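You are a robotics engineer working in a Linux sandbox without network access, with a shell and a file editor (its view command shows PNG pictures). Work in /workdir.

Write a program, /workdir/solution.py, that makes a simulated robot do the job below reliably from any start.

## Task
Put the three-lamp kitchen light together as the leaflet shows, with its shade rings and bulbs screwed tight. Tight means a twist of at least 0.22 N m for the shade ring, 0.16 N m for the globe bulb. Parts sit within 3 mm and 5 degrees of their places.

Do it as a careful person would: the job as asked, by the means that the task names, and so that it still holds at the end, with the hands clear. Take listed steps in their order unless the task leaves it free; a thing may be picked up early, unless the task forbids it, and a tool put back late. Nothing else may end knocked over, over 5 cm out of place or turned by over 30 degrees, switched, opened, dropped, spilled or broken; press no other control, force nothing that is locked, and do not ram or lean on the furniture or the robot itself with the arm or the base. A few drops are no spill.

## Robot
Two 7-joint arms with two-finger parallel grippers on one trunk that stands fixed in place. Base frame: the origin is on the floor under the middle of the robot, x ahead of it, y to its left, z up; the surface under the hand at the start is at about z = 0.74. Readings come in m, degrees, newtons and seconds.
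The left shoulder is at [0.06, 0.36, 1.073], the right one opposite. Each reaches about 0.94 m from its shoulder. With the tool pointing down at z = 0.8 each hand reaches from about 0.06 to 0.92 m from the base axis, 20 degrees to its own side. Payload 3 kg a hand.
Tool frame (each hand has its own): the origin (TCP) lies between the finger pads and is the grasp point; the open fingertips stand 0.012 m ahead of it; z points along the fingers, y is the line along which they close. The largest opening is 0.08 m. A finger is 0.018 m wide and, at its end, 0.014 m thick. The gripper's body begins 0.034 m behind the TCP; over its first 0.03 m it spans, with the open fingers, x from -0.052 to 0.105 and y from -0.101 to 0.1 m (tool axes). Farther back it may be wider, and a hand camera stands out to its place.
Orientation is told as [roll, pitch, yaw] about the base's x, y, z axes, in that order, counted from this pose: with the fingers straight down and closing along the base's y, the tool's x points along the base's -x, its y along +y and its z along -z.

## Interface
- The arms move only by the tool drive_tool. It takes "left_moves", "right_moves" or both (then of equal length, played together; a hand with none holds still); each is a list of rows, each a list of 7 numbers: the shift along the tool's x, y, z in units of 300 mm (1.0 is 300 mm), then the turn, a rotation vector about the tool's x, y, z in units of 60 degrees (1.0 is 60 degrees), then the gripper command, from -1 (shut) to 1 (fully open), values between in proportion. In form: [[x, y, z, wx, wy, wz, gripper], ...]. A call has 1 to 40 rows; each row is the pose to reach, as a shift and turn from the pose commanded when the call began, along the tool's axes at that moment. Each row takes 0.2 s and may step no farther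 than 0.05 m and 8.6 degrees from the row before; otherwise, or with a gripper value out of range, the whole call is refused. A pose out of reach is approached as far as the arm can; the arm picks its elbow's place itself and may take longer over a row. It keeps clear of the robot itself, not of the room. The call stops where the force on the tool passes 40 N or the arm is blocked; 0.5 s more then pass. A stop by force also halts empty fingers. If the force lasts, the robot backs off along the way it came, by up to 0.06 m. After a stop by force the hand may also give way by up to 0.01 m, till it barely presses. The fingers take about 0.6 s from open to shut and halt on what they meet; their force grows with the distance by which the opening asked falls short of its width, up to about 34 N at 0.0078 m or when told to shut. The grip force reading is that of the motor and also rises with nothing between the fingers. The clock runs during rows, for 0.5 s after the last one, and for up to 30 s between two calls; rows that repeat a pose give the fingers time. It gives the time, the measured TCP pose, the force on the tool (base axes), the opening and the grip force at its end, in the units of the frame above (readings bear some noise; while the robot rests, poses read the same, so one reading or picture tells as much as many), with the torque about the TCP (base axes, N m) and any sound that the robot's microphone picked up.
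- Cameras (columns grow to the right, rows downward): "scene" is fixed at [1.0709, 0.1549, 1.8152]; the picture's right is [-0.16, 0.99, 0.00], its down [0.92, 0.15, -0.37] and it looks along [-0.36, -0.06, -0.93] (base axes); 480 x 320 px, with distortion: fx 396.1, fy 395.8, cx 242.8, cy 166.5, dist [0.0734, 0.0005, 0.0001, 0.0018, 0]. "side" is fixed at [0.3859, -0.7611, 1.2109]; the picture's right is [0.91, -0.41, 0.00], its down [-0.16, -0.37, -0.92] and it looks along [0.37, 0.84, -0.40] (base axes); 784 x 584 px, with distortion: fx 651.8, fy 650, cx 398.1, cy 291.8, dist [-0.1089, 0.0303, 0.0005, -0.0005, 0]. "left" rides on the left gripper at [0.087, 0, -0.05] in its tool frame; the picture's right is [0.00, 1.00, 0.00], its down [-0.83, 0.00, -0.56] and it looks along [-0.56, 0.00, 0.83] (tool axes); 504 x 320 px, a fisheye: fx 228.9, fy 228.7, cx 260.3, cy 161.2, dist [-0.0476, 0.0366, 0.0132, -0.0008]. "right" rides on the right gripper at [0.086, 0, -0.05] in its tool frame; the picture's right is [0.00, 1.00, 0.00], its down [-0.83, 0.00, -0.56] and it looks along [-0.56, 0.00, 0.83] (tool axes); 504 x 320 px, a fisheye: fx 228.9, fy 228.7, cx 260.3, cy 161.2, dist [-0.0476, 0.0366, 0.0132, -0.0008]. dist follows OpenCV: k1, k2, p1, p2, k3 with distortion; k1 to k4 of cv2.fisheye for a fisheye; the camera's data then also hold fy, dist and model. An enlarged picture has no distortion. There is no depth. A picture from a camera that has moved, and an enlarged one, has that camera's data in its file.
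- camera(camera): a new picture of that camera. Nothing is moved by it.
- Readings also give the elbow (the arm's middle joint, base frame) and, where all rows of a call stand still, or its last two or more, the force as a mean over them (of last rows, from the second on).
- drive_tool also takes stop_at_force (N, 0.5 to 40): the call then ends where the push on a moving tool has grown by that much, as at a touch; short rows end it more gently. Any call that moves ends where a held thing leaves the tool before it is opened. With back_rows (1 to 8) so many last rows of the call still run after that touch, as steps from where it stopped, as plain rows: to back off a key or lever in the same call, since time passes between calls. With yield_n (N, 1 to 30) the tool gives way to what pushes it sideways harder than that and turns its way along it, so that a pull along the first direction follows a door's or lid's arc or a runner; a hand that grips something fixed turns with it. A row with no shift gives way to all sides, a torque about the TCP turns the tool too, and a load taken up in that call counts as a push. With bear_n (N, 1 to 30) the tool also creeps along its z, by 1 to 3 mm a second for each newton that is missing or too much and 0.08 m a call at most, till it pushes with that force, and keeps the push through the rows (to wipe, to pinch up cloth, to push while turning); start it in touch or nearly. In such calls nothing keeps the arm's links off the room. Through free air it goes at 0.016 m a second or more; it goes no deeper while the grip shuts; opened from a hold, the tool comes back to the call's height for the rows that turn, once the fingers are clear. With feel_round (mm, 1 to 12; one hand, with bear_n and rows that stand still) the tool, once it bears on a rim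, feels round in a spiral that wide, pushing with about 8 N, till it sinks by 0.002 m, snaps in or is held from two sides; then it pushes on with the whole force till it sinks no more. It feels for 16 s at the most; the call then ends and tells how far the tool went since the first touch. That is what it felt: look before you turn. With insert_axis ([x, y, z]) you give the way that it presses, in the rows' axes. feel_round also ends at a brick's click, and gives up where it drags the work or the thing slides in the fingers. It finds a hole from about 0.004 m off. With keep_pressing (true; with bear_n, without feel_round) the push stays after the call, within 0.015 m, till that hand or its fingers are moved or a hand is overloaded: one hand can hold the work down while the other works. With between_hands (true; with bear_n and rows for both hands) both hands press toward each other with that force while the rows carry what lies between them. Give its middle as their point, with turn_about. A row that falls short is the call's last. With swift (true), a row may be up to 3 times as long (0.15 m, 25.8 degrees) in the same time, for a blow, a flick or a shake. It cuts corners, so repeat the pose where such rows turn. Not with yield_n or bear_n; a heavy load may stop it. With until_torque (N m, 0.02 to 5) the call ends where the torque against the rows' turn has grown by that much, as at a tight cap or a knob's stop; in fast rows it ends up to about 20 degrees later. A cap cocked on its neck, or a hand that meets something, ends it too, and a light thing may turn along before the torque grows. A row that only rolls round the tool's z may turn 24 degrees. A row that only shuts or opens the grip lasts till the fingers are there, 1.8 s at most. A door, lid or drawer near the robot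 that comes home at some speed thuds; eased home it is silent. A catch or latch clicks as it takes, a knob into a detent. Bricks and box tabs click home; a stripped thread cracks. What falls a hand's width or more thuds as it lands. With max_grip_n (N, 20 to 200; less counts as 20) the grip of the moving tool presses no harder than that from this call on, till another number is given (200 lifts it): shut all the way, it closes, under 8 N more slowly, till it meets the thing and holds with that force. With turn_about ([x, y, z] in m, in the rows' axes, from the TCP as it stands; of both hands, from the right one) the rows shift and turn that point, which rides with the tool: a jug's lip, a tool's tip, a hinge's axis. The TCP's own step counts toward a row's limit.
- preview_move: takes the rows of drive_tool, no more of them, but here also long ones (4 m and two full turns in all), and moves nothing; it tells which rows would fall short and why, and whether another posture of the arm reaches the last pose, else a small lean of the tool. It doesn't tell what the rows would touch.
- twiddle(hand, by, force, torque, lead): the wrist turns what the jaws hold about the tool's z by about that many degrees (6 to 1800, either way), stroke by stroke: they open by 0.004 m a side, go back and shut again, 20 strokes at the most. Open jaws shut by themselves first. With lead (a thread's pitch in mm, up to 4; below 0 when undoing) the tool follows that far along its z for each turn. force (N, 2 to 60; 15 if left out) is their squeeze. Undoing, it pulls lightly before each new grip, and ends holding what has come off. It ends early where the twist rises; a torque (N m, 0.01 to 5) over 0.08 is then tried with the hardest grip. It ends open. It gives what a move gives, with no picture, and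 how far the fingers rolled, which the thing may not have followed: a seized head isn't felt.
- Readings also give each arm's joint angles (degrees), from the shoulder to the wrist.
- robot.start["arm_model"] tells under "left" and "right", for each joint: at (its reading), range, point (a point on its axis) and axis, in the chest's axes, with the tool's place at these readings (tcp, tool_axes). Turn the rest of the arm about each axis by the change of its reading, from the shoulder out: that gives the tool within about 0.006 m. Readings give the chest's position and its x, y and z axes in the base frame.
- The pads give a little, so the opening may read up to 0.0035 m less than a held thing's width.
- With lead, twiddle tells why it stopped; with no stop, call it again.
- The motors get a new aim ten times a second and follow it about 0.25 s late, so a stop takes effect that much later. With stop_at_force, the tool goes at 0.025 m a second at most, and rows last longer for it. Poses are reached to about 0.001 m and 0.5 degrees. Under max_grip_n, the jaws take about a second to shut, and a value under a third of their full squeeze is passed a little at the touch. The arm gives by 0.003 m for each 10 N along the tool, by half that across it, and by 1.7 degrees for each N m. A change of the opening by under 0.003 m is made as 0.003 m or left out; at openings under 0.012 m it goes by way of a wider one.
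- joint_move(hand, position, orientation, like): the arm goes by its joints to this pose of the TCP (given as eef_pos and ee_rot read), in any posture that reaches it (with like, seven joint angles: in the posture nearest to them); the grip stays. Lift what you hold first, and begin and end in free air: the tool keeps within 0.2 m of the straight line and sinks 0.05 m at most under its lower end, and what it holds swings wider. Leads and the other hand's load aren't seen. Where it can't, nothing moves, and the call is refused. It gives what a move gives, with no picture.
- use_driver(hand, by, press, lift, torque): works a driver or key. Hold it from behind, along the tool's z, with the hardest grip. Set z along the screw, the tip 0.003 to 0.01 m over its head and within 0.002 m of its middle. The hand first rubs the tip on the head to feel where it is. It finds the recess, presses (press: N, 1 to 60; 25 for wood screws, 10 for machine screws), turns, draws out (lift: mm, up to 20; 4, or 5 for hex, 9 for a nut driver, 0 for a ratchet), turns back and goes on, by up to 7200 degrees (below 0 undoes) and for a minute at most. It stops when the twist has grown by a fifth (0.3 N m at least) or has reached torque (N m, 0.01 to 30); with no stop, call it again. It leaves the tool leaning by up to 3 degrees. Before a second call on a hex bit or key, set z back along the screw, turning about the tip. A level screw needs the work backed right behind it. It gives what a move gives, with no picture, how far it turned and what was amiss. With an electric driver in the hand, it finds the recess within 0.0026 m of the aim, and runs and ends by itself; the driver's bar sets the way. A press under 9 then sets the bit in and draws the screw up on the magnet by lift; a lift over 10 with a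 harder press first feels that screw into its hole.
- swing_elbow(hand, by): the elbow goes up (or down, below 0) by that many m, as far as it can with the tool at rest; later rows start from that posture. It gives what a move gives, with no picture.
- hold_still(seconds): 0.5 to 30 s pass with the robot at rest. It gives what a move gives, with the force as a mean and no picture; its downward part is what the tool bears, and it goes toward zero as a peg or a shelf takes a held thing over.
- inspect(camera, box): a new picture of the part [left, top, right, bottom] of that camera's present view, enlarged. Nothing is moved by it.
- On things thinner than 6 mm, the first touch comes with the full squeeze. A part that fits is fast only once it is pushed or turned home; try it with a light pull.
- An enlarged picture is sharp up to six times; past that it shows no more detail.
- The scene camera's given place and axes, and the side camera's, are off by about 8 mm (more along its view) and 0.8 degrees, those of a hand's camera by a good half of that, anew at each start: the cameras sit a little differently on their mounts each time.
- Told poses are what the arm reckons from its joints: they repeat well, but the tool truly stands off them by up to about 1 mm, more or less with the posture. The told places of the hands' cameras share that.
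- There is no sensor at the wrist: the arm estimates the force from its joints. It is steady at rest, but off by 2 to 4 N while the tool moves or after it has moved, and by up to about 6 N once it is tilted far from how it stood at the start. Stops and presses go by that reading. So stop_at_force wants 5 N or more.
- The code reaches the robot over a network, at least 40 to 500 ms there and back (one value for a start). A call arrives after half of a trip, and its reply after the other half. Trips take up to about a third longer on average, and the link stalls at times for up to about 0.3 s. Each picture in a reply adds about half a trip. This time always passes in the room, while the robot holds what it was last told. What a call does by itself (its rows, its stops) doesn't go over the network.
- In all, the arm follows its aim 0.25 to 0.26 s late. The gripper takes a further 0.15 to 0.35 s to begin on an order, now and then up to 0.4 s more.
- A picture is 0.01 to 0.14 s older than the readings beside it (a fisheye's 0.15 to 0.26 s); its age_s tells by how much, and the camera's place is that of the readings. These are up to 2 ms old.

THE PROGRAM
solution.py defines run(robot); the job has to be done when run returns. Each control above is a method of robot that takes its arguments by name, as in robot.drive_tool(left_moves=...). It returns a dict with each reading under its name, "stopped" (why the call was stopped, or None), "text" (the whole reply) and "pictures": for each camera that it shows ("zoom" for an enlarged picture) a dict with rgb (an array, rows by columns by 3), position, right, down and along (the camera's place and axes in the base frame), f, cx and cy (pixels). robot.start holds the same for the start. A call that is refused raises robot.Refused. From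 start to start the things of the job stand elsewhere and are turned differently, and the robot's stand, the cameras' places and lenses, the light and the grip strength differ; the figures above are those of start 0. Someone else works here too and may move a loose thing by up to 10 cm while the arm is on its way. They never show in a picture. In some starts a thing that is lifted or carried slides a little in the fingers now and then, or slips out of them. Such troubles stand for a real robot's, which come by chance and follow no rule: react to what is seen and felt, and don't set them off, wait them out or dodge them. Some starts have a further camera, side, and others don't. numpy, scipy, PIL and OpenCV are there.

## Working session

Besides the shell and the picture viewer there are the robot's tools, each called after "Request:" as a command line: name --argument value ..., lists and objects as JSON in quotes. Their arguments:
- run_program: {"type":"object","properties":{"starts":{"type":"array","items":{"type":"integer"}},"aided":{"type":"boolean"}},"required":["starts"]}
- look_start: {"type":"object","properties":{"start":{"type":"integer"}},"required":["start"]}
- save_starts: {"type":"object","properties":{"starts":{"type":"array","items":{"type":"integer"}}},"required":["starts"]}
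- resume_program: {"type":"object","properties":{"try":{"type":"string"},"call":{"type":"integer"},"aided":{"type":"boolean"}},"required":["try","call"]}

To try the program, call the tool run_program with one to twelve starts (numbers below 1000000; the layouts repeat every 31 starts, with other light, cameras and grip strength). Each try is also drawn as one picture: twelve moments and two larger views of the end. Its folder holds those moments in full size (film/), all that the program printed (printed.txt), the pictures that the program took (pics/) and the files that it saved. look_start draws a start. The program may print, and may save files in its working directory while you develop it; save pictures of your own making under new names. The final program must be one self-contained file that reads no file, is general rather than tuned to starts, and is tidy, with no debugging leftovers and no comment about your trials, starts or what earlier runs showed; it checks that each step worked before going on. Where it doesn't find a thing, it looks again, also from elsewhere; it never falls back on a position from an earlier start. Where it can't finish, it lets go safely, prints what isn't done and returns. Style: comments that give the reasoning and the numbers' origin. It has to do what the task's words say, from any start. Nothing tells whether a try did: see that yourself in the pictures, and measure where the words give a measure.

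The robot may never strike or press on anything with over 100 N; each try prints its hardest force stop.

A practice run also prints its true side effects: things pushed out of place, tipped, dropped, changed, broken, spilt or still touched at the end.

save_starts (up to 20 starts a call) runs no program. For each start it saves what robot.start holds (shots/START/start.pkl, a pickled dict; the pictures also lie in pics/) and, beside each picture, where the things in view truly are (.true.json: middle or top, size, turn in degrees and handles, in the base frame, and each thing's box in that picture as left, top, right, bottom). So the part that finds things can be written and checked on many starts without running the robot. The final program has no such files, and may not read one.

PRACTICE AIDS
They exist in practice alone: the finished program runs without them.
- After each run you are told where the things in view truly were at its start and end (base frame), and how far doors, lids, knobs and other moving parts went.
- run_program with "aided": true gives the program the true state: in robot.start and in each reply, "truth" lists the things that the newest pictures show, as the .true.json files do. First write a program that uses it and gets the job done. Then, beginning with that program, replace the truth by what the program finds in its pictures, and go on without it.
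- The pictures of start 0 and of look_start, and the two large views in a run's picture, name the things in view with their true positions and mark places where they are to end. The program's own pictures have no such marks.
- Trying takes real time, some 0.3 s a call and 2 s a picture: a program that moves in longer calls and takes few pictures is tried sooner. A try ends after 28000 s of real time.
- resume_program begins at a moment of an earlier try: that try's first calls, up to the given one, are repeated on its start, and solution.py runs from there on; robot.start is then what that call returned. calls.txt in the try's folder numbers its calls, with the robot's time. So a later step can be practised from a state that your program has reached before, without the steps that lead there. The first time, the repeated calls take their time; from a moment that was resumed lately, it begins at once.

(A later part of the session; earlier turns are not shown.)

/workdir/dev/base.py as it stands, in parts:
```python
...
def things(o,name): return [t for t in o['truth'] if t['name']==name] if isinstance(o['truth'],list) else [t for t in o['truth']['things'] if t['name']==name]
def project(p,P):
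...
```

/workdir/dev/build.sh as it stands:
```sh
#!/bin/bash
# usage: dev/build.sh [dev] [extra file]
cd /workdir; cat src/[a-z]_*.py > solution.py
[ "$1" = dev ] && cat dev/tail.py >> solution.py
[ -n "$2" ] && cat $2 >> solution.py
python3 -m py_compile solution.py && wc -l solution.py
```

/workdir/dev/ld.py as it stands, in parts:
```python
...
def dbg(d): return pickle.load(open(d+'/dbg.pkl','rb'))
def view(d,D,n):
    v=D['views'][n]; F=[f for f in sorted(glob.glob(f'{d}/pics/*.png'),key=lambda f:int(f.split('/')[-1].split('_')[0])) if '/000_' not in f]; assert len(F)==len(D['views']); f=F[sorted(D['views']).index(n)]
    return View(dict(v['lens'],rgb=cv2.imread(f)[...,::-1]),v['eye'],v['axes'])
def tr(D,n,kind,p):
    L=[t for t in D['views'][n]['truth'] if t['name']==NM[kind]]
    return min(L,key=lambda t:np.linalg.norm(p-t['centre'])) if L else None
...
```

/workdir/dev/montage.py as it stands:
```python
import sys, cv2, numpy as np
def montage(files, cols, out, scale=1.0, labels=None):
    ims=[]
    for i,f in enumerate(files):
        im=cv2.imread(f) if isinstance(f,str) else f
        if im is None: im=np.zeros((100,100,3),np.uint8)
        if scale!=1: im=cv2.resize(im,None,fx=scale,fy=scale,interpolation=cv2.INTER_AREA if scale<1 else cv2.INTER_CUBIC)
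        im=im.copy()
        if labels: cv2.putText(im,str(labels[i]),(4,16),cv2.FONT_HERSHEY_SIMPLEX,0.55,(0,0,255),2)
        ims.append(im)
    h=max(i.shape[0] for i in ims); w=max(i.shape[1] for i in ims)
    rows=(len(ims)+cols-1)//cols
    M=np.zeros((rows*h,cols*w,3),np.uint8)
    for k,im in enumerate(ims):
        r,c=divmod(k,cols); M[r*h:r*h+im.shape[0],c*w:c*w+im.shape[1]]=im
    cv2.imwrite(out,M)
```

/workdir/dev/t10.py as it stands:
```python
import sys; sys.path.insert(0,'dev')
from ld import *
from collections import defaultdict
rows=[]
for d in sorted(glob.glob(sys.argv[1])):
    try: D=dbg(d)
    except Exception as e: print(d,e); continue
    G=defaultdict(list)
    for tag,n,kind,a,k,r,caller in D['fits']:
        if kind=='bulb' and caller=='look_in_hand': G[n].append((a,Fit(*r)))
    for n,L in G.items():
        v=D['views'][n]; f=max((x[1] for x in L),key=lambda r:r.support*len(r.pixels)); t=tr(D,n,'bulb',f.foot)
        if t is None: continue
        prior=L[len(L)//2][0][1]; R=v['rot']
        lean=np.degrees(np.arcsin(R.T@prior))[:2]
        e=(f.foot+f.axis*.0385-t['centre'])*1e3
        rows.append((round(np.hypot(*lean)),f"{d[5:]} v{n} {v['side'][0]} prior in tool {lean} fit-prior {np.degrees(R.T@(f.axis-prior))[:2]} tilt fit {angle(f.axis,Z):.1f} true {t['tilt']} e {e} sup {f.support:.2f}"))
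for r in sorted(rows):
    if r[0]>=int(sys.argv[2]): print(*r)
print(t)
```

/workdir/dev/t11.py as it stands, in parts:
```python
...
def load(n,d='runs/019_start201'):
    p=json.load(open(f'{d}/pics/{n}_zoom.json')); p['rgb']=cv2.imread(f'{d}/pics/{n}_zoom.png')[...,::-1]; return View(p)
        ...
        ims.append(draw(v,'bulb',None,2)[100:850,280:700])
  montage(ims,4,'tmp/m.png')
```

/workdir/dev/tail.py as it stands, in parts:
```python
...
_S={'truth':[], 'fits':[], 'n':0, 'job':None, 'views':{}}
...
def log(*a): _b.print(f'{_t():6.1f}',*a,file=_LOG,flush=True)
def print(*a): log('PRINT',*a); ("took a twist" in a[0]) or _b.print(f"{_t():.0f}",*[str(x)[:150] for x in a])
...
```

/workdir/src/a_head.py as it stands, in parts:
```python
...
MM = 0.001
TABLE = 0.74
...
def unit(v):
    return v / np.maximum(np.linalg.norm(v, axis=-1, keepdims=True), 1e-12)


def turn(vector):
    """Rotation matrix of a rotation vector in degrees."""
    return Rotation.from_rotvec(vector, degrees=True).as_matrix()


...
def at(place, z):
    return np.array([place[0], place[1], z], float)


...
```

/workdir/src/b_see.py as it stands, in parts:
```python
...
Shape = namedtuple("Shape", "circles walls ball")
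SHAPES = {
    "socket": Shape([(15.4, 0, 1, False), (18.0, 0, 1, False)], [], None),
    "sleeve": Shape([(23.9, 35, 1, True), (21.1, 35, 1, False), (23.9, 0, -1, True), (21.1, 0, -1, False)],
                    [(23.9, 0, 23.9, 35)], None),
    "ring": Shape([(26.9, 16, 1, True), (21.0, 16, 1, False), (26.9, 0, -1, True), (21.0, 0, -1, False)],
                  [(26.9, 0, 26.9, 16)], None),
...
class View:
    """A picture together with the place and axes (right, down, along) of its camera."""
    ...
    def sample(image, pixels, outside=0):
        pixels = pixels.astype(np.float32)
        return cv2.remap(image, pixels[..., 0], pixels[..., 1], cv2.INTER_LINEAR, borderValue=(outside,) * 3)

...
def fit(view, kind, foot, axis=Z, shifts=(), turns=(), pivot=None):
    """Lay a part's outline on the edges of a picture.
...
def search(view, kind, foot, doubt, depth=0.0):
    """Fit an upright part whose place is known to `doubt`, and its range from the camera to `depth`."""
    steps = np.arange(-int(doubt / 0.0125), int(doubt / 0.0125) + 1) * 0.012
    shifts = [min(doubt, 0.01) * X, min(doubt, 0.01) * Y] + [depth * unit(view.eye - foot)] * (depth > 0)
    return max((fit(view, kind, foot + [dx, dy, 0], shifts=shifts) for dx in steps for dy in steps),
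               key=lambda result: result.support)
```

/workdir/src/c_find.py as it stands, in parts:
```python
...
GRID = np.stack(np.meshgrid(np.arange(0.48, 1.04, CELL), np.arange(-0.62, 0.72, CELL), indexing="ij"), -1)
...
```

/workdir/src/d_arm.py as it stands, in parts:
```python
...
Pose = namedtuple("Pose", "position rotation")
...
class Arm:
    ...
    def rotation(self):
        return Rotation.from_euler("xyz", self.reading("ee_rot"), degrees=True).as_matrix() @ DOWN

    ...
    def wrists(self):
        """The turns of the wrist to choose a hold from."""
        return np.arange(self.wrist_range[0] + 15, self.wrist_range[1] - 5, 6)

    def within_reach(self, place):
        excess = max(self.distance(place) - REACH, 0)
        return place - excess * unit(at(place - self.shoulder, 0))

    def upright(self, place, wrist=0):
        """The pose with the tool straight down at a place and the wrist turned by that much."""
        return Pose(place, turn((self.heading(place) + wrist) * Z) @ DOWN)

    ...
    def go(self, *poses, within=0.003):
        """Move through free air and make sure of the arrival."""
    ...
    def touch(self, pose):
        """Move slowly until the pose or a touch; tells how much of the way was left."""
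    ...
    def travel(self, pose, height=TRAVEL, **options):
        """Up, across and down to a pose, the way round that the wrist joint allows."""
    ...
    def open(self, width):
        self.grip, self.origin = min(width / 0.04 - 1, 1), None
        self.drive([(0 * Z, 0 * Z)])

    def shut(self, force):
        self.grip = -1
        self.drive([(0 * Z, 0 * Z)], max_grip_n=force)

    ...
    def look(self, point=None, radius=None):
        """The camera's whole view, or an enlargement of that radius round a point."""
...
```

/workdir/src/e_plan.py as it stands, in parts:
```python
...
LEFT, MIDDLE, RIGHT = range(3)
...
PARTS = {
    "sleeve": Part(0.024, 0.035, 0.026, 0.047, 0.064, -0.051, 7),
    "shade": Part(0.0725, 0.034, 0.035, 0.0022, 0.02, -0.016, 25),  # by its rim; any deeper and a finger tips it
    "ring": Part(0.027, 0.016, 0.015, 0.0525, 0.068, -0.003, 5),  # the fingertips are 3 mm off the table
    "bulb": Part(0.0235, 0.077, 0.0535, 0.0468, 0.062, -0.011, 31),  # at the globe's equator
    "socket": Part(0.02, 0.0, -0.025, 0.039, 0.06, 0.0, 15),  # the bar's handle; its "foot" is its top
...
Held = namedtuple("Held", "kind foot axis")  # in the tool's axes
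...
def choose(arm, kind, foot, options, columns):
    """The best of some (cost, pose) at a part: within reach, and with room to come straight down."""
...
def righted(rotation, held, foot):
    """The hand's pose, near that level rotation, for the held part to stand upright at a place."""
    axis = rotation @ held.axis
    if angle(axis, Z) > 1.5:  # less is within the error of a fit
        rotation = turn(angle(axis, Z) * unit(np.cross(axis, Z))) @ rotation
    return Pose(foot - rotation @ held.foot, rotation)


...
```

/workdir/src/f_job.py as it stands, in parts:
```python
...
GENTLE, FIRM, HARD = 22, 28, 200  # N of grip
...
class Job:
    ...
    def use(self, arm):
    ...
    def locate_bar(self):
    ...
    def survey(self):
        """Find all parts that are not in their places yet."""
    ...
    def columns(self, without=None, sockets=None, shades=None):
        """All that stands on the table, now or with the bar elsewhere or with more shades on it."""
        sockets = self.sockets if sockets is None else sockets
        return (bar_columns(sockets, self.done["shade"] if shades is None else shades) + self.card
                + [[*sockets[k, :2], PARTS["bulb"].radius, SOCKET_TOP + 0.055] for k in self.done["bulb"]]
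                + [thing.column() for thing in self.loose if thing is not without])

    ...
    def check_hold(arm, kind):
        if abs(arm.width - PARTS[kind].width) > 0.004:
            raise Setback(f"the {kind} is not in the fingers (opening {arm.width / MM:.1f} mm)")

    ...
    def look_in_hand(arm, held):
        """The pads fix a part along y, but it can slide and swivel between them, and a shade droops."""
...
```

Request:
save_starts --starts '[1000,1001,1002,1003,1004,1005,1006,1007,1008,1009,1010,1011,1012,1013,1014,1015,1016,1017,1018,1019]'

```text
shots/1000: start.pkl, pics/000_scene.true.json, pics/000_right.true.json, pics/000_left.true.json, pics/000_side.true.json
shots/1001: start.pkl, pics/000_scene.true.json, pics/000_right.true.json, pics/000_left.true.json, pics/000_side.true.json
shots/1002: start.pkl, pics/000_scene.true.json, pics/000_right.true.json, pics/000_left.true.json, pics/000_side.true.json
shots/1003: start.pkl, pics/000_scene.true.json, pics/000_right.true.json, pics/000_left.true.json, pics/000_side.true.json
shots/1004: start.pkl, pics/000_scene.true.json, pics/000_right.true.json, pics/000_left.true.json, pics/000_side.true.json
shots/1005: start.pkl, pics/000_scene.true.json, pics/000_right.true.json, pics/000_left.true.json, pics/000_side.true.json
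shots/1006: start.pkl, pics/000_scene.true.json, pics/000_right.true.json, pics/000_left.true.json, pics/000_side.true.json
shots/1007: start.pkl, pics/000_scene.true.json, pics/000_right.true.json, pics/000_left.true.json, pics/000_side.true.json
shots/1008: start.pkl, pics/000_scene.true.json, pics/000_right.true.json, pics/000_left.true.json, pics/000_side.true.json
shots/1009: start.pkl, pics/000_scene.true.json, pics/000_right.true.json, pics/000_left.true.json, pics/000_side.true.json
shots/1010: start.pkl, pics/000_scene.true.json, pics/000_right.true.json, pics/000_left.true.json, pics/000_side.true.json
shots/1011: start.pkl, pics/000_scene.true.json, pics/000_right.true.json, pics/000_left.true.json, pics/000_side.true.json
shots/1012: start.pkl, pics/000_scene.true.json, pics/000_right.true.json, pics/000_left.true.json, pics/000_side.true.json
shots/1013: start.pkl, pics/000_scene.true.json, pics/000_right.true.json, pics/000_left.true.json, pics/000_side.true.json
shots/1014: start.pkl, pics/000_scene.true.json, pics/000_right.true.json, pics/000_left.true.json, pics/000_side.true.json
shots/1015: start.pkl, pics/000_scene.true.json, pics/000_right.true.json, pics/000_left.true.json, pics/000_side.true.json
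shots/1016: start.pkl, pics/000_scene.true.json, pics/000_right.true.json, pics/000_left.true.json, pics/000_side.true.json
shots/1017: start.pkl, pics/000_scene.true.json, pics/000_right.true.json, pics/000_left.true.json, pics/000_side.true.json
shots/1018: start.pkl, pics/000_scene.true.json, pics/000_right.true.json, pics/000_left.true.json, pics/000_side.true.json
shots/1019: start.pkl, pics/000_scene.true.json, pics/000_right.true.json, pics/000_left.true.json, pics/000_side.true.json
```

```bash
cd /workdir; cat > dev/t12.py <<'E'
import sys,os; sys.path.insert(0,'dev')
from ld import *
rows=[]
for n in sorted(int(x) for x in os.listdir('shots') if x.isdigit()):
    s=pickle.load(open(f'shots/{n}/start.pkl','rb'))
    for h in('left','right'):
        v=View(s['pictures'][h]); px=v.project(np.dstack([GRID,np.full(GRID.shape[:2],TABLE)]))
        t=v.sample(s['pictures'][h]['rgb'].astype(np.float32),px,np.nan)[(GRID[...,0]>.58)&(GRID[...,0]<.9)]
        rgb=s['pictures'][h]['rgb']
        rows.append((np.nanmedian(t,0).mean(),n,h,np.nanmedian(t,0),(rgb.min(2)>250).mean()*100))
rows.sort(key=lambda r:r[0])
for r in rows[:5]+rows[len(rows)//2:][:1]+rows[-12:]: print(f'{r[0]:.0f}',r[1],r[2],r[3],f'sat {r[4]:.1f}%')
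print(len(rows))
for d in sorted(glob.glob('runs/019*')):
    print(d,[ (h,cv2.imread(f'{d}/pics/000_{h}.png')[60:200,150:350].reshape(-1,3).mean(1).round().astype(int).tolist().__len__() and int(np.median(cv2.imread(f'{d}/pics/000_{h}.png')[100:200,150:350].mean(2)))) for h in('left','right')])
E
python3 dev/t12.py
```

```text
102 2 right [129.7 104.2  71.1] sat 0.0%
114 1017 right [138.  118.1  86.3] sat 0.0%
116 1013 right [135.3 121.3  90.8] sat 0.0%
116 15 right [141.9 119.9  85.7] sat 0.0%
116 14 left [144.7 120.9  82.2] sat 0.0%
136 1005 right [165.4 140.6 102.1] sat 0.0%
152 16 left [186.5 155.6 114. ] sat 0.0%
153 22 left [183.6 157.  117. ] sat 0.0%
153 24 left [179.3 159.8 121.2] sat 0.1%
155 1008 right [193.7 158.4 112.1] sat 0.9%
156 29 left [186.6 161.9 120.6] sat 0.6%
156 9 right [189.4 160.7 119.4] sat 0.4%
158 29 right [189.7 162.1 121. ] sat 1.5%
158 1011 left [192.5 163.4 118.5] sat 1.0%
160 26 left [198.9 163.9 116.3] sat 1.1%
160 1010 left [195.1 166.2 118.4] sat 0.9%
160 1012 left [201.  164.3 114.8] sat 0.4%
166 11 left [198.  170.3 131.1] sat 2.0%
102
runs/019_start200 [('left', 114), ('right', 140)]
runs/019_start201 [('left', 139), ('right', 141)]
runs/019_start202 [('left', 105), ('right', 136)]
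runs/019_start203 [('left', 122), ('right', 132)]
runs/019_start204 [('left', 119), ('right', 122)]
runs/019_start205 [('left', 111), ('right', 133)]
runs/019_start206 [('left', 112), ('right', 129)]
runs/019_start207 [('left', 110), ('right', 190)]
runs/019_start208 [('left', 107), ('right', 128)]
runs/019_start209 [('left', 135), ('right', 122)]
runs/019_start210 [('left', 55), ('right', 129)]
runs/019_start211 [('left', 98), ('right', 136)]
```

```bash
cd /workdir; cat > dev/x_lean.py <<'E'

_S['marks']=[]
def _assemble(s):
    s.locate_bar(); s.survey(); arm=s.use(s.right)
    part=PARTS['bulb']
    for lx,ly in [(0,0),(-12,0),(-18,10),(-24,0),(-17,22),(-30,8),(12,0),(-38,0)]:
        try:
            best=(np.inf,None,None)
            for th in s.things('bulb'):
                c=choose(arm,'bulb',th.foot,[(abs(w)/60,Pose(th.foot+part.grasp*Z,arm.upright(th.foot,w).rotation@turn(lx*Y)@turn(ly*X))) for w in arm.wrists()],s.columns(th))
                if c.cost<best[0]: best=(c.cost,c.pose,th)
            _,pose,th=best
            if pose is None: log('NO POSE',lx,ly); continue
            back=0.055*pose.rotation[:,2]/pose.rotation[2,2]; arm.grip=part.gape/0.04-1
            arm.travel(Pose(pose.position+back,pose.rotation))
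            f=search(arm.look(th.middle,0.05),'bulb',th.foot,0.012)
            if f.support<0.45: log('NOT SEEN'); continue
            pose=Pose(pose.position+f.foot-th.foot,pose.rotation); th.foot=f.foot
            arm.go(Pose(pose.position+back,pose.rotation)); arm.touch(pose); arm.shut(GENTLE); s.check_hold(arm,'bulb')
            held=Held('bulb',arm.rotation.T@(th.foot-arm.position),arm.rotation.T@Z); home=Pose(arm.position,arm.rotation)
            for place in (s.things('shade') and min(s.things('shade'),key=lambda t:t.foot[1]).foot, s.sockets[RIGHT]):
                p=arm.within_reach(at(place,0.94))-0.02*X
                arm.travel(Pose(p,righted(arm.upright(p).rotation,held,p).rotation),within=0.01)
                s.look_in_hand(arm,held); _S['marks'].append((_S['n'],held))
            arm.travel(Pose(home.position+0.03*Z,home.rotation),within=0.001); log('REST',arm.touch(home)); arm.open(part.gape)
            arm.go(Pose(home.position+back,home.rotation))
        except Setback as e:
            print(lx,ly,e); arm.open(0.07)
    part=PARTS['shade']; th=min(s.things('shade'),key=lambda t:t.foot[1])
    for lean in (14,25,38):
        try:
            R=arm.upright(th.foot,90).rotation; place=th.foot+part.grasp*Z-arm.outward*part.radius*R[:,1]
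            R=turn(lean*unit(np.cross(place-arm.shoulder,Z)))@R
            back=0.04*R[:,2]/R[2,2]; arm.grip=part.gape/0.04-1
            arm.travel(Pose(place+back,R))
            f=search(arm.look(th.middle,0.1),'shade',th.foot,0.012); place=place+f.foot-th.foot; th.foot=f.foot
            arm.go(Pose(place+back,R)); log('REST',arm.touch(Pose(place,R))); 
            arm.look(th.middle,0.1); T=lambda:min([t for t in _S['truth'] if t['name']=='barn shade'],key=lambda t:t['centre'][1])
            log('SHADE before',lean,T()); arm.shut(HARD); arm.look(th.middle,0.1); log('SHADE shut',lean,T())
            arm.go(Pose(place+0.06*Z,R)); arm.look(th.middle+0.06*Z,0.1); log('SHADE up',lean,T(),arm.width)
            arm.go(Pose(place+0.02*Z,R)); arm.touch(Pose(place,R)); arm.open(part.gape); arm.go(Pose(place+back,R))
            th.foot=search(arm.look(th.middle,0.1),'shade',th.foot,0.024).foot
        except Setback as e:
            print(lean,e); arm.open(0.03)
    _pk.dump([(n,tuple(h)) for n,h in _S['marks']],open('marks.pkl','wb'))
Job.assemble=_assemble
E
dev/build.sh dev dev/x_lean.py
```

```text
1271 solution.py
```

Request:
run_program --starts '[207,202,206,2]' --aided true

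```text
start 207: the program ran to its end; ended at 280 s after 134 calls; force stops 0; side effects: pendant bulb0 is still touched; picture: runs/021_start207/film.png
truly, at the start (base frame, m): three-lamp light bar middle [0.806, 0.07, 0.793], turned -82.0 degrees; brass sleeve middle [0.6, 0.33, 0.757], turned -71.0 degrees; barn shade middle [0.635, 0.497, 0.757], turned -87.0 degrees; brass sleeve middle [0.685, 0.245, 0.757], turned -95.0 degrees; barn shade middle [0.85, 0.47, 0.757], turned -108.0 degrees; brass sleeve middle [0.597, 0.198, 0.757], turned -100.0 degrees; barn shade middle [0.858, -0.294, 0.757], turned -100.0 degrees; shade ring middle [0.681, 0.167, 0.748], turned -74.0 degrees; globe bulb middle [0.662, -0.167, 0.783], turned -88.0 degrees; shade ring middle [0.683, 0.031, 0.748], turned -73.0 degrees; globe bulb middle [0.665, -0.232, 0.783], turned -88.0 degrees; shade ring middle [0.596, -0.023, 0.748], turned -102.0 degrees; globe bulb middle [0.667, -0.297, 0.783], turned -88.0 degrees; bulb holder card middle [0.665, -0.232, 0.752], turned -88.0 degrees
truly, at the end (base frame, m): three-lamp light bar middle [0.806, 0.07, 0.793], turned -82.0 degrees; brass sleeve middle [0.6, 0.33, 0.757], turned -71.0 degrees; barn shade middle [0.635, 0.497, 0.757], turned -87.0 degrees; brass sleeve middle [0.685, 0.245, 0.757], turned -95.0 degrees; barn shade middle [0.85, 0.47, 0.757], turned -108.0 degrees; brass sleeve middle [0.597, 0.198, 0.757], turned -100.0 degrees; barn shade middle [0.858, -0.294, 0.757], turned -100.0 degrees; shade ring middle [0.681, 0.167, 0.748], turned -74.0 degrees; globe bulb middle [0.813, -0.288, 0.924], turned -146.0 degrees; shade ring middle [0.683, 0.031, 0.748], turned -73.0 degrees;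 globe bulb middle [0.665, -0.232, 0.783], turned -88.0 degrees; shade ring middle [0.596, -0.023, 0.748], turned -102.0 degrees; globe bulb middle [0.668, -0.299, 0.783], turned -88.0 degrees; bulb holder card middle [0.665, -0.232, 0.752], turned -88.0 degrees; wire nut box middle [1.14, -0.45, 0.765], turned -83.0 degrees; leaflet middle [1.066, 0.027, 0.873], turned -86.0 degrees
280 EXC
 "solution.py", line 469, in travel
    self.go(*poses, pose, **options)
    ~~~~~~~^^^^^^^^^^^^^^^^^^^^^^^^^
  File "solution.py", line 440, in go
    raise Setback(f"the {self.side} arm does not get to its aim")
<run_path>.Setback: the right arm does not get to its aim

During handling of the above exception, another exception occurred:

Traceback (most recent call last):
  File "solution.py", line 1223, in run
    try: _run(_R(robot))
         ~~~~^^^^^^^^^^^
  File "solution.py", line 1151, in run
    action()
    ~~~~~~^^
  File "solution.py", line 1253, in _assemble
    print(lx,ly,e); arm.open(0.07)
    ~~~~~^^^^^^^^^
  File "solution.py", line 1165, in print
    def print(*a): log('PRINT',*a); ("took a twist" in a[0]) or _b.print(f"{_t():.0f}",*[str(x)[:150] for x in a])
                                     ^^^^^^^^^^^^^^^^^^^^^^
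TypeError: argument of type 'int' is not iterable

start 202: the program ran to its end; ended at 240 s after 135 calls; force stops 0; side effects: pendant bulb0 is still touched; picture: runs/021_start202/film.png
truly, at the start (base frame, m): three-lamp light bar middle [0.794, 0.117, 0.793], turned -94.0 degrees; brass sleeve middle [0.651, 0.336, 0.757], turned -72.0 degrees; barn shade middle [0.671, 0.515, 0.757], turned -97.0 degrees; brass sleeve middle [0.608, 0.241, 0.757], turned -83.0 degrees; barn shade middle [0.851, 0.476, 0.757], turned -94.0 degrees; brass sleeve middle [0.682, 0.211, 0.757], turned -88.0 degrees; barn shade middle [0.82, -0.293, 0.757], turned -93.0 degrees; shade ring middle [0.648, 0.112, 0.748], turned -76.0 degrees; globe bulb middle [0.674, -0.163, 0.783], turned -86.0 degrees; shade ring middle [0.604, -0.003, 0.748], turned -84.0 degrees; globe bulb middle [0.678, -0.228, 0.783], turned -86.0 degrees; shade ring middle [0.676, -0.078, 0.748], turned -89.0 degrees; globe bulb middle [0.682, -0.293, 0.783], turned -86.0 degrees; bulb holder card middle [0.678, -0.228, 0.752], turned -86.0 degrees
truly, at the end (base frame, m): three-lamp light bar middle [0.794, 0.117, 0.793], turned -94.0 degrees; brass sleeve middle [0.651, 0.336, 0.757], turned -72.0 degrees; barn shade middle [0.671, 0.515, 0.757], turned -97.0 degrees; brass sleeve middle [0.608, 0.241, 0.757], turned -83.0 degrees; barn shade middle [0.851, 0.476, 0.757], turned -94.0 degrees; brass sleeve middle [0.682, 0.211, 0.757], turned -88.0 degrees; barn shade middle [0.82, -0.293, 0.757], turned -93.0 degrees; shade ring middle [0.648, 0.112, 0.748], turned -76.0 degrees; globe bulb middle [0.761, -0.071, 0.924], turned -130.0 degrees; shade ring middle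 [0.604, -0.003, 0.748], turned -84.0 degrees; globe bulb middle [0.678, -0.228, 0.783], turned -86.0 degrees; shade ring middle [0.676, -0.078, 0.748], turned -89.0 degrees; globe bulb middle [0.682, -0.294, 0.783], turned -87.0 degrees; bulb holder card middle [0.678, -0.228, 0.752], turned -86.0 degrees; leaflet middle [1.061, 0.018, 0.873], turned -86.0 degrees
240 EXC
 "solution.py", line 469, in travel
    self.go(*poses, pose, **options)
    ~~~~~~~^^^^^^^^^^^^^^^^^^^^^^^^^
  File "solution.py", line 440, in go
    raise Setback(f"the {self.side} arm does not get to its aim")
<run_path>.Setback: the right arm does not get to its aim

During handling of the above exception, another exception occurred:

Traceback (most recent call last):
  File "solution.py", line 1223, in run
    try: _run(_R(robot))
         ~~~~^^^^^^^^^^^
  File "solution.py", line 1151, in run
    action()
    ~~~~~~^^
  File "solution.py", line 1253, in _assemble
    print(lx,ly,e); arm.open(0.07)
    ~~~~~^^^^^^^^^
  File "solution.py", line 1165, in print
    def print(*a): log('PRINT',*a); ("took a twist" in a[0]) or _b.print(f"{_t():.0f}",*[str(x)[:150] for x in a])
                                     ^^^^^^^^^^^^^^^^^^^^^^
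TypeError: argument of type 'int' is not iterable

start 206: the program ran to its end; ended at 241 s after 130 calls; force stops 0; side effects: pendant bulb0 is still touched; picture: runs/021_start206/film.png
truly, at the start (base frame, m): three-lamp light bar middle [0.784, 0.129, 0.793], turned -93.0 degrees; brass sleeve middle [0.629, 0.335, 0.757], turned -90.0 degrees; barn shade middle [0.662, 0.478, 0.757], turned -79.0 degrees; brass sleeve middle [0.655, 0.245, 0.757], turned -108.0 degrees; barn shade middle [0.874, 0.475, 0.757], turned -112.0 degrees; brass sleeve middle [0.631, 0.167, 0.757], turned -79.0 degrees; barn shade middle [0.844, -0.275, 0.757], turned -59.0 degrees; shade ring middle [0.608, 0.086, 0.748], turned -95.0 degrees; globe bulb middle [0.645, -0.161, 0.783], turned -106.0 degrees; shade ring middle [0.622, 0.002, 0.748], turned -97.0 degrees; globe bulb middle [0.627, -0.224, 0.783], turned -106.0 degrees; shade ring middle [0.64, -0.075, 0.748], turned -90.0 degrees; globe bulb middle [0.609, -0.286, 0.783], turned -106.0 degrees; bulb holder card middle [0.627, -0.224, 0.752], turned -106.0 degrees
truly, at the end (base frame, m): three-lamp light bar middle [0.784, 0.129, 0.793], turned -93.0 degrees; brass sleeve middle [0.629, 0.335, 0.757], turned -90.0 degrees; barn shade middle [0.662, 0.478, 0.757], turned -79.0 degrees; brass sleeve middle [0.655, 0.245, 0.757], turned -108.0 degrees; barn shade middle [0.874, 0.475, 0.757], turned -112.0 degrees; brass sleeve middle [0.631, 0.167, 0.757], turned -79.0 degrees; barn shade middle [0.844, -0.275, 0.757], turned -59.0 degrees; shade ring middle [0.608, 0.086, 0.748], turned -95.0 degrees; globe bulb middle [0.811, -0.275, 0.924], turned -141.0 degrees; shade ring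 middle [0.622, 0.002, 0.748], turned -97.0 degrees; globe bulb middle [0.627, -0.224, 0.783], turned -106.0 degrees; shade ring middle [0.64, -0.075, 0.748], turned -90.0 degrees; globe bulb middle [0.609, -0.287, 0.783], turned -106.0 degrees; bulb holder card middle [0.627, -0.224, 0.752], turned -106.0 degrees; wire nut box middle [1.14, -0.45, 0.765], turned -83.0 degrees
241 EXC
 "solution.py", line 469, in travel
    self.go(*poses, pose, **options)
    ~~~~~~~^^^^^^^^^^^^^^^^^^^^^^^^^
  File "solution.py", line 440, in go
    raise Setback(f"the {self.side} arm does not get to its aim")
<run_path>.Setback: the right arm does not get to its aim

During handling of the above exception, another exception occurred:

Traceback (most recent call last):
  File "solution.py", line 1223, in run
    try: _run(_R(robot))
         ~~~~^^^^^^^^^^^
  File "solution.py", line 1151, in run
    action()
    ~~~~~~^^
  File "solution.py", line 1253, in _assemble
    print(lx,ly,e); arm.open(0.07)
    ~~~~~^^^^^^^^^
  File "solution.py", line 1165, in print
    def print(*a): log('PRINT',*a); ("took a twist" in a[0]) or _b.print(f"{_t():.0f}",*[str(x)[:150] for x in a])
                                     ^^^^^^^^^^^^^^^^^^^^^^
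TypeError: argument of type 'int' is not iterable

start 2: the program ran to its end; ended at 269 s after 132 calls; force stops 0; side effects: pendant bulb0 is still touched; picture: runs/021_start2/film.png
truly, at the start (base frame, m): three-lamp light bar middle [0.811, 0.134, 0.793], turned -83.0 degrees; brass sleeve middle [0.615, 0.335, 0.757], turned -91.0 degrees; barn shade middle [0.649, 0.462, 0.757], turned -93.0 degrees; brass sleeve middle [0.593, 0.262, 0.757], turned -75.0 degrees; barn shade middle [0.843, 0.493, 0.757], turned -104.0 degrees; brass sleeve middle [0.677, 0.18, 0.757], turned -69.0 degrees; barn shade middle [0.901, -0.269, 0.757], turned -85.0 degrees; shade ring middle [0.678, 0.092, 0.748], turned -87.0 degrees; globe bulb middle [0.667, -0.224, 0.783], turned -79.0 degrees; shade ring middle [0.665, 0.012, 0.748], turned -87.0 degrees; globe bulb middle [0.679, -0.288, 0.783], turned -79.0 degrees; shade ring middle [0.649, -0.101, 0.748], turned -81.0 degrees; globe bulb middle [0.691, -0.352, 0.783], turned -79.0 degrees; bulb holder card middle [0.679, -0.288, 0.752], turned -79.0 degrees
truly, at the end (base frame, m): three-lamp light bar middle [0.811, 0.134, 0.793], turned -83.0 degrees; brass sleeve middle [0.615, 0.335, 0.757], turned -91.0 degrees; barn shade middle [0.649, 0.462, 0.757], turned -93.0 degrees; brass sleeve middle [0.593, 0.262, 0.757], turned -75.0 degrees; barn shade middle [0.843, 0.493, 0.757], turned -104.0 degrees; brass sleeve middle [0.677, 0.18, 0.757], turned -69.0 degrees; barn shade middle [0.901, -0.269, 0.757], turned -85.0 degrees; shade ring middle [0.678, 0.092, 0.748], turned -87.0 degrees; globe bulb middle [0.812, -0.276, 0.925], turned -139.0 degrees; shade ring middle [0.665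, 0.012, 0.748], turned -87.0 degrees; globe bulb middle [0.679, -0.288, 0.783], turned -79.0 degrees; shade ring middle [0.649, -0.101, 0.748], turned -81.0 degrees; globe bulb middle [0.691, -0.351, 0.783], turned -79.0 degrees; bulb holder card middle [0.679, -0.288, 0.752], turned -79.0 degrees; wire nut box middle [1.14, -0.45, 0.765], turned -83.0 degrees
269 EXC
 "solution.py", line 469, in travel
    self.go(*poses, pose, **options)
    ~~~~~~~^^^^^^^^^^^^^^^^^^^^^^^^^
  File "solution.py", line 440, in go
    raise Setback(f"the {self.side} arm does not get to its aim")
<run_path>.Setback: the right arm does not get to its aim

During handling of the above exception, another exception occurred:

Traceback (most recent call last):
  File "solution.py", line 1223, in run
    try: _run(_R(robot))
         ~~~~^^^^^^^^^^^
  File "solution.py", line 1151, in run
    action()
    ~~~~~~^^
  File "solution.py", line 1253, in _assemble
    print(lx,ly,e); arm.open(0.07)
    ~~~~~^^^^^^^^^
  File "solution.py", line 1165, in print
    def print(*a): log('PRINT',*a); ("took a twist" in a[0]) or _b.print(f"{_t():.0f}",*[str(x)[:150] for x in a])
                                     ^^^^^^^^^^^^^^^^^^^^^^
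TypeError: argument of type 'int' is not iterable
```

```bash
cd /workdir; sed -i 's/("took a twist" in a\[0\])/("took a twist" in str(a[0]))/' dev/tail.py; dev/build.sh; python3 dev/t10.py 'runs/021_*' 0 | cut -c1-150; cat > dev/mkbulb.py <<'E'
import sys; sys.path.insert(0,'dev')
from ld import *
from collections import defaultdict
out=[]
for d in sorted(glob.glob('runs/021_*')):
    D=dbg(d); G=defaultdict(list)
    for tag,n,kind,a,k,r,caller in D['fits']:
        if kind=='bulb' and caller=='look_in_hand': G[n].append(a)
    for n,L in G.items():
        v=view(d,D,n); V=D['views'][n]; foot,axis=L[len(L)//2][:2]; t=tr(D,n,'bulb',foot)
        out.append(dict(name=f'{d[14:]}/{n}',lens=v.lens,eye=v.eye,axes=v.axes,pos=V['pos'],rot=V['rot'],foot=foot,axis=axis,truth=t))
pickle.dump(out,open('tmp/bulbs.pkl','wb')); print(len(out))
E
python3 dev/mkbulb.py; ls -la tmp/bulbs.pkl
```

```text
1155 solution.py
0 021_start2 v50 r prior in tool [0.  0.1] fit-prior [-0.2  0.8] tilt fit 1.1 true 1 e [ 0.8 -1.1 -0.2] sup 0.82
0 021_start2 v52 r prior in tool [0.  0.1] fit-prior [-0.1  0.6] tilt fit 0.8 true 1 e [0.1 0.3 0.2] sup 0.83
0 021_start202 v48 r prior in tool [-0.2 -0. ] fit-prior [-0.2 -0.1] tilt fit 0.4 true 0 e [ 0.2 -1.2 -0.3] sup 0.75
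0 021_start202 v50 r prior in tool [-0.2 -0. ] fit-prior [-0.2  0.1] tilt fit 0.4 true 0 e [ 0.6 -0.7 -0.3] sup 0.82
0 021_start206 v49 r prior in tool [-0.2 -0.1] fit-prior [-0.4 -0.1] tilt fit 0.7 true 1 e [ 0.2 -0.1  0. ] sup 0.84
0 021_start206 v51 r prior in tool [-0.2 -0.1] fit-prior [-0. -0.] tilt fit 0.2 true 0 e [ 0.6 -0.2  0.3] sup 0.79
0 021_start207 v48 r prior in tool [ 0.1 -0.1] fit-prior [0.1 0.6] tilt fit 0.5 true 1 e [ 0.8 -0.1  0.2] sup 0.75
0 021_start207 v50 r prior in tool [ 0.1 -0.1] fit-prior [0.  0.8] tilt fit 0.4 true 0 e [-0.1 -0.3 -0.2] sup 0.77
12 021_start2 v63 r prior in tool [-12.2   0.3] fit-prior [ 0.6 -0.1] tilt fit 0.7 true 0 e [ 0.8 -0.4  0.2] sup 0.78
12 021_start2 v65 r prior in tool [-12.2   0.3] fit-prior [0.3 0.1] tilt fit 0.0 true 0 e [0.6 0.2 0.4] sup 0.75
12 021_start202 v132 r prior in tool [11.8  0. ] fit-prior [0.4 0.2] tilt fit 0.3 true 0 e [-0.2 -1.1 -0.2] sup 0.81
12 021_start202 v60 r prior in tool [-12.1   0.3] fit-prior [0.4 0.2] tilt fit 0.4 true 0 e [-0.  -1.2 -0.8] sup 0.82
12 021_start202 v62 r prior in tool [-12.1   0.3] fit-prior [ 1.6 -0.1] tilt fit 1.7 true 0 e [ 0.2 -1.3  0.3] sup 0.79
12 021_start206 v62 r prior in tool [-12.1   0.2] fit-prior [ 0.6 -0.1] tilt fit 0.6 true 0 e [ 0.1 -0.3  0.4] sup 0.83
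12 021_start206 v64 r prior in tool [-12.1   0.2] fit-prior [0.6 0. ] tilt fit 0.7 true 0 e [0.5 0.5 0.2] sup 0.82
12 021_start207 v60 r prior in tool [-12.2   0.1] fit-prior [ 0.6 -0.3] tilt fit 0.6 true 0 e [-0.5  0.2 -0.3] sup 0.76
12 021_start207 v62 r prior in tool [-12.2   0.1] fit-prior [ 0.3 -0.2] tilt fit 0.7 true 0 e [ 0.1 -0.1 -0.5] sup 0.77
20 021_start2 v77 r prior in tool [-18.   -9.5] fit-prior [ 1.3 -0.2] tilt fit 1.2 true 0 e [-0.4 -0.3 -0.4] sup 0.76
20 021_start2 v79 r prior in tool [-18.   -9.5] fit-prior [ 0.9 -0.2] tilt fit 0.8 true 0 e [ 0.1 -0.5  0.3] sup 0.81
20 021_start202 v74 r prior in tool [-18.1  -9.6] fit-prior [ 2. -0.] tilt fit 2.1 true 0 e [-0.2 -0.7 -0.2] sup 0.77
20 021_start202 v76 r prior in tool [-18.1  -9.6] fit-prior [0.7 0.3] tilt fit 0.6 true 1 e [ 0.8 -0.5 -0.5] sup 0.80
20 021_start206 v74 r prior in tool [-17.9  -9.6] fit-prior [1.5 0.2] tilt fit 1.5 true 0 e [-0.4 -0.3 -0.4] sup 0.78
20 021_start206 v76 r prior in tool [-17.9  -9.6] fit-prior [2.2 0.1] tilt fit 2.4 true 0 e [-0.6  0.2  0.3] sup 0.84
20 021_start207 v74 r prior in tool [-18.   -9.7] fit-prior [ 0.8 -0.8] tilt fit 1.0 true 1 e [ 0.  -0.1 -0.4] sup 0.76
20 021_start207 v76 r prior in tool [-18.   -9.7] fit-prior [ 2.1 -0.6] tilt fit 2.2 true 1 e [0.2 0.2 0.2] sup 0.80
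24 021_start2 v91 r prior in tool [-24.   -0.1] fit-prior [1.  0.7] tilt fit 1.1 true 0 e [ 0.3 -0.4  0.1] sup 0.90
24 021_start2 v93 r prior in tool [-24.   -0.1] fit-prior [2.5 0.7] tilt fit 2.4 true 1 e [-0.4 -0.8 -0.6] sup 0.86
24 021_start202 v88 r prior in tool [-24.    0.2] fit-prior [ 1.4 -0. ] tilt fit 1.5 true 0 e [ 0.3 -1.1 -0.2] sup 0.81
24 021_start202 v90 r prior in tool [-24.    0.2] fit-prior [2.4 0.1] tilt fit 2.6 true 0 e [ 0.1 -0.5 -0.6] sup 0.85
24 021_start206 v90 r prior in tool [-23.8  -0.2] fit-prior [ 1.6 -0.2] tilt fit 1.9 true 0 e [ 0.4 -0.3  0.1] sup 0.90
24 021_start206 v92 r prior in tool [-23.8  -0.2] fit-prior [ 2.7 -0.4] tilt fit 2.9 true 0 e [ 0.3 -0.  -0.5] sup 0.83
24 021_start207 v88 r prior in tool [-24.   -0.3] fit-prior [ 1.  -0.3] tilt fit 0.9 true 0 e [ 0.8 -0.1 -0.1] sup 0.87
24 021_start207 v90 r prior in tool [-24.   -0.3] fit-prior [ 6.7 -0.9] tilt fit 7.2 true 0 e [2.4 1.4 0.5] sup 0.68
27 021_start2 v103 r prior in tool [-16.9 -21. ] fit-prior [1.1 0. ] tilt fit 1.0 true 0 e [ 0.6 -0.9 -0.3] sup 0.78
27 021_start2 v105 r prior in tool [-16.9 -21. ] fit-prior [ 1.  -0.1] tilt fit 0.9 true 0 e [ 0.1  0.3 -0.8] sup 0.76
27 021_start202 v100 r prior in tool [-16.9 -20.9] fit-prior [1.1 0.2] tilt fit 1.2 true 0 e [-0.1 -0.8 -0.1] sup 0.82
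27 021_start202 v102 r prior in tool [-16.9 -20.9] fit-prior [0.9 0.4] tilt fit 1.1 true 0 e [ 0.2 -1.  -0.9] sup 0.78
27 021_start206 v102 r prior in tool [-17.  -20.8] fit-prior [ 1.4 -0.3] tilt fit 1.6 true 0 e [ 0.1 -0.6  0.3] sup 0.81
27 021_start206 v104 r prior in tool [-17.  -20.8] fit-prior [2.4 0.2] tilt fit 2.6 true 0 e [ 0.3 -0.1 -0.1] sup 0.83
27 021_start207 v104 r prior in tool [-16.9 -21.1] fit-prior [ 0.8 -0.4] tilt fit 0.7 true 0 e [ 0.7 -1.4  0.3] sup 0.77
27 021_start207 v106 r prior in tool [-16.9 -21.1] fit-prior [ 0.9 -0.6] tilt fit 1.2 true 0 e [ 0.6 -0.3 -0.2] sup 0.73
31 021_start2 v117 r prior in tool [-30.1  -6.7] fit-prior [1.7 0.2] tilt fit 2.1 true 0 e [ 0.7 -0.4 -0.2] sup 0.80
31 021_start2 v119 r prior in tool [-30.1  -6.7] fit-prior [1.7 0.2] tilt fit 1.6 true 0 e [ 0.7  0.  -0.4] sup 0.79
31 021_start202 v117 r prior in tool [-30.   -6.8] fit-prior [1.6 0.1] tilt fit 1.9 true 0 e [-0.3 -0.7 -0.3] sup 0.84
31 021_start202 v119 r prior in tool [-30.   -6.8] fit-prior [1.6 0.5] tilt fit 2.0 true 0 e [ 0.4 -0.2 -0.2] sup 0.74
31 021_start206 v117 r prior in tool [-29.9  -6.9] fit-prior [ 2.  -0.4] tilt fit 2.6 true 1 e [ 0.7 -0.7  0.3] sup 0.83
31 021_start206 v119 r prior in tool [-29.9  -6.9] fit-prior [ 2.8 -0.6] tilt fit 3.2 true 0 e [ 0.5 -0.1 -0.5] sup 0.73
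31 021_start207 v120 r prior in tool [-30.  -7.] fit-prior [ 1.3 -0.1] tilt fit 1.3 true 0 e [ 0.7 -0.7 -0.4] sup 0.86
31 021_start207 v122 r prior in tool [-30.  -7.] fit-prior [2.9 0.1] tilt fit 3.5 true 0 e [ 0.9 -0.5 -0.3] sup 0.67
{'name': 'globe bulb', 'centre': [0.786, -0.101, 0.925], 'size': [0.047, 0.047, 0.077], 'yaw': -138.0, 'tilt': 0, 'foot_top_z': [0.886, 0.964]}
49
-rw-r--r-- 1 agent agent 37389579 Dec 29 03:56 tmp/bulbs.pkl
```

```bash
cd /workdir; cat > dev/t13.py <<'E'
import sys; sys.path.insert(0,'dev')
from ld import *
B=pickle.load(open('tmp/bulbs.pkl','rb'))
S0=SHAPES['bulb']; SHAPES['ball']=Shape([],[(13.5,25,18.8,39)],(23.5,53.5))
ims=[]; mer=[]
zs=np.arange(-3,80,.1); rs=np.arange(-26,26,.1)
for b in B:
    v=View(b['lens'],b['eye'],b['axes']); x,y,z=b['rot'].T; lean=np.degrees(np.arcsin(b['axis']@x))
    f=fit(v,'ball',b['foot'],b['axis'],[.002*x,.002*y,.002*z]); b['f']=f; b['v']=v; b['lean']=lean
    ax=b['axis']; foot=f.foot
    tw=unit(v.eye-foot-((v.eye-foot)@ax)*ax); sd=np.cross(ax,tw); off=(v.eye-foot)@tw
    # silhouette plane: tangent points
    c=np.abs(rs)*MM/off; P=foot+(zs[:,None,None]*ax+(rs*np.sqrt(1-c*c))[None,:,None]*sd+(np.abs(rs)*c)[None,:,None]*tw)*MM
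    b['sil']=v.sample(b['lens']['rgb'],v.project(P))
    r=np.interp(zs,[0,5,23,39.3,46,53.5],[5,13,13,19.3,22.3,23.5]); a=np.radians(np.arange(-70,70,.5))
    P=foot+(zs[:,None,None]*ax+r[:,None,None]*(np.cos(a)[:,None]*tw+np.sin(a)[:,None]*sd))*MM
    b['mer']=v.sample(b['lens']['rgb'],v.project(P))
def grid(im):
    im=np.ascontiguousarray(im[...,::-1]).astype(np.uint8)[:500]
    for zz in range(0,46,5): k=int((zz+3)*10); cv2.line(im,(0,k),(25,k),(0,0,255),1); cv2.putText(im,str(zz),(26,k+4),0,.4,(0,0,255),1)
    return im
sel=[b for b in B if b['lean']<-28 and not b['name'].startswith('207')]
top=[grid(np.mean([b['sil'] for b in sel],0))]+[grid(sel[k]['sil']) for k in(0,3)]
for im in top:
    for rr in (-13,13): cv2.line(im,(260+rr*10,0),(260+rr*10,20),(0,0,255),1)
bot=[grid(np.mean([b['mer'] for b in B if abs(b['lean']-l)<1.5 and not b['name'].startswith('207')],0)) for l in(-30,-24,-18,-12,0)]
cv2.imwrite('tmp/m.png',np.vstack([np.hstack(top),np.pad(np.hstack(bot),((0,0),(0,160),(0,0)))]))
print([ (b['name'],((b['f'].foot-b['foot'])@b['rot']*1e3).round(1).tolist()) for b in sel])
E
python3 dev/t13.py
```

```text
[('2/117', [-0.2, -0.1, -0.1]), ('2/119', [-0.1, -0.0, -0.1]), ('202/117', [-0.6, 0.3, 1.0]), ('202/119', [-0.6, 0.3, 1.0]), ('206/117', [-0.3, 0.3, 0.2]), ('206/119', [-0.4, 0.3, 0.3])]
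```

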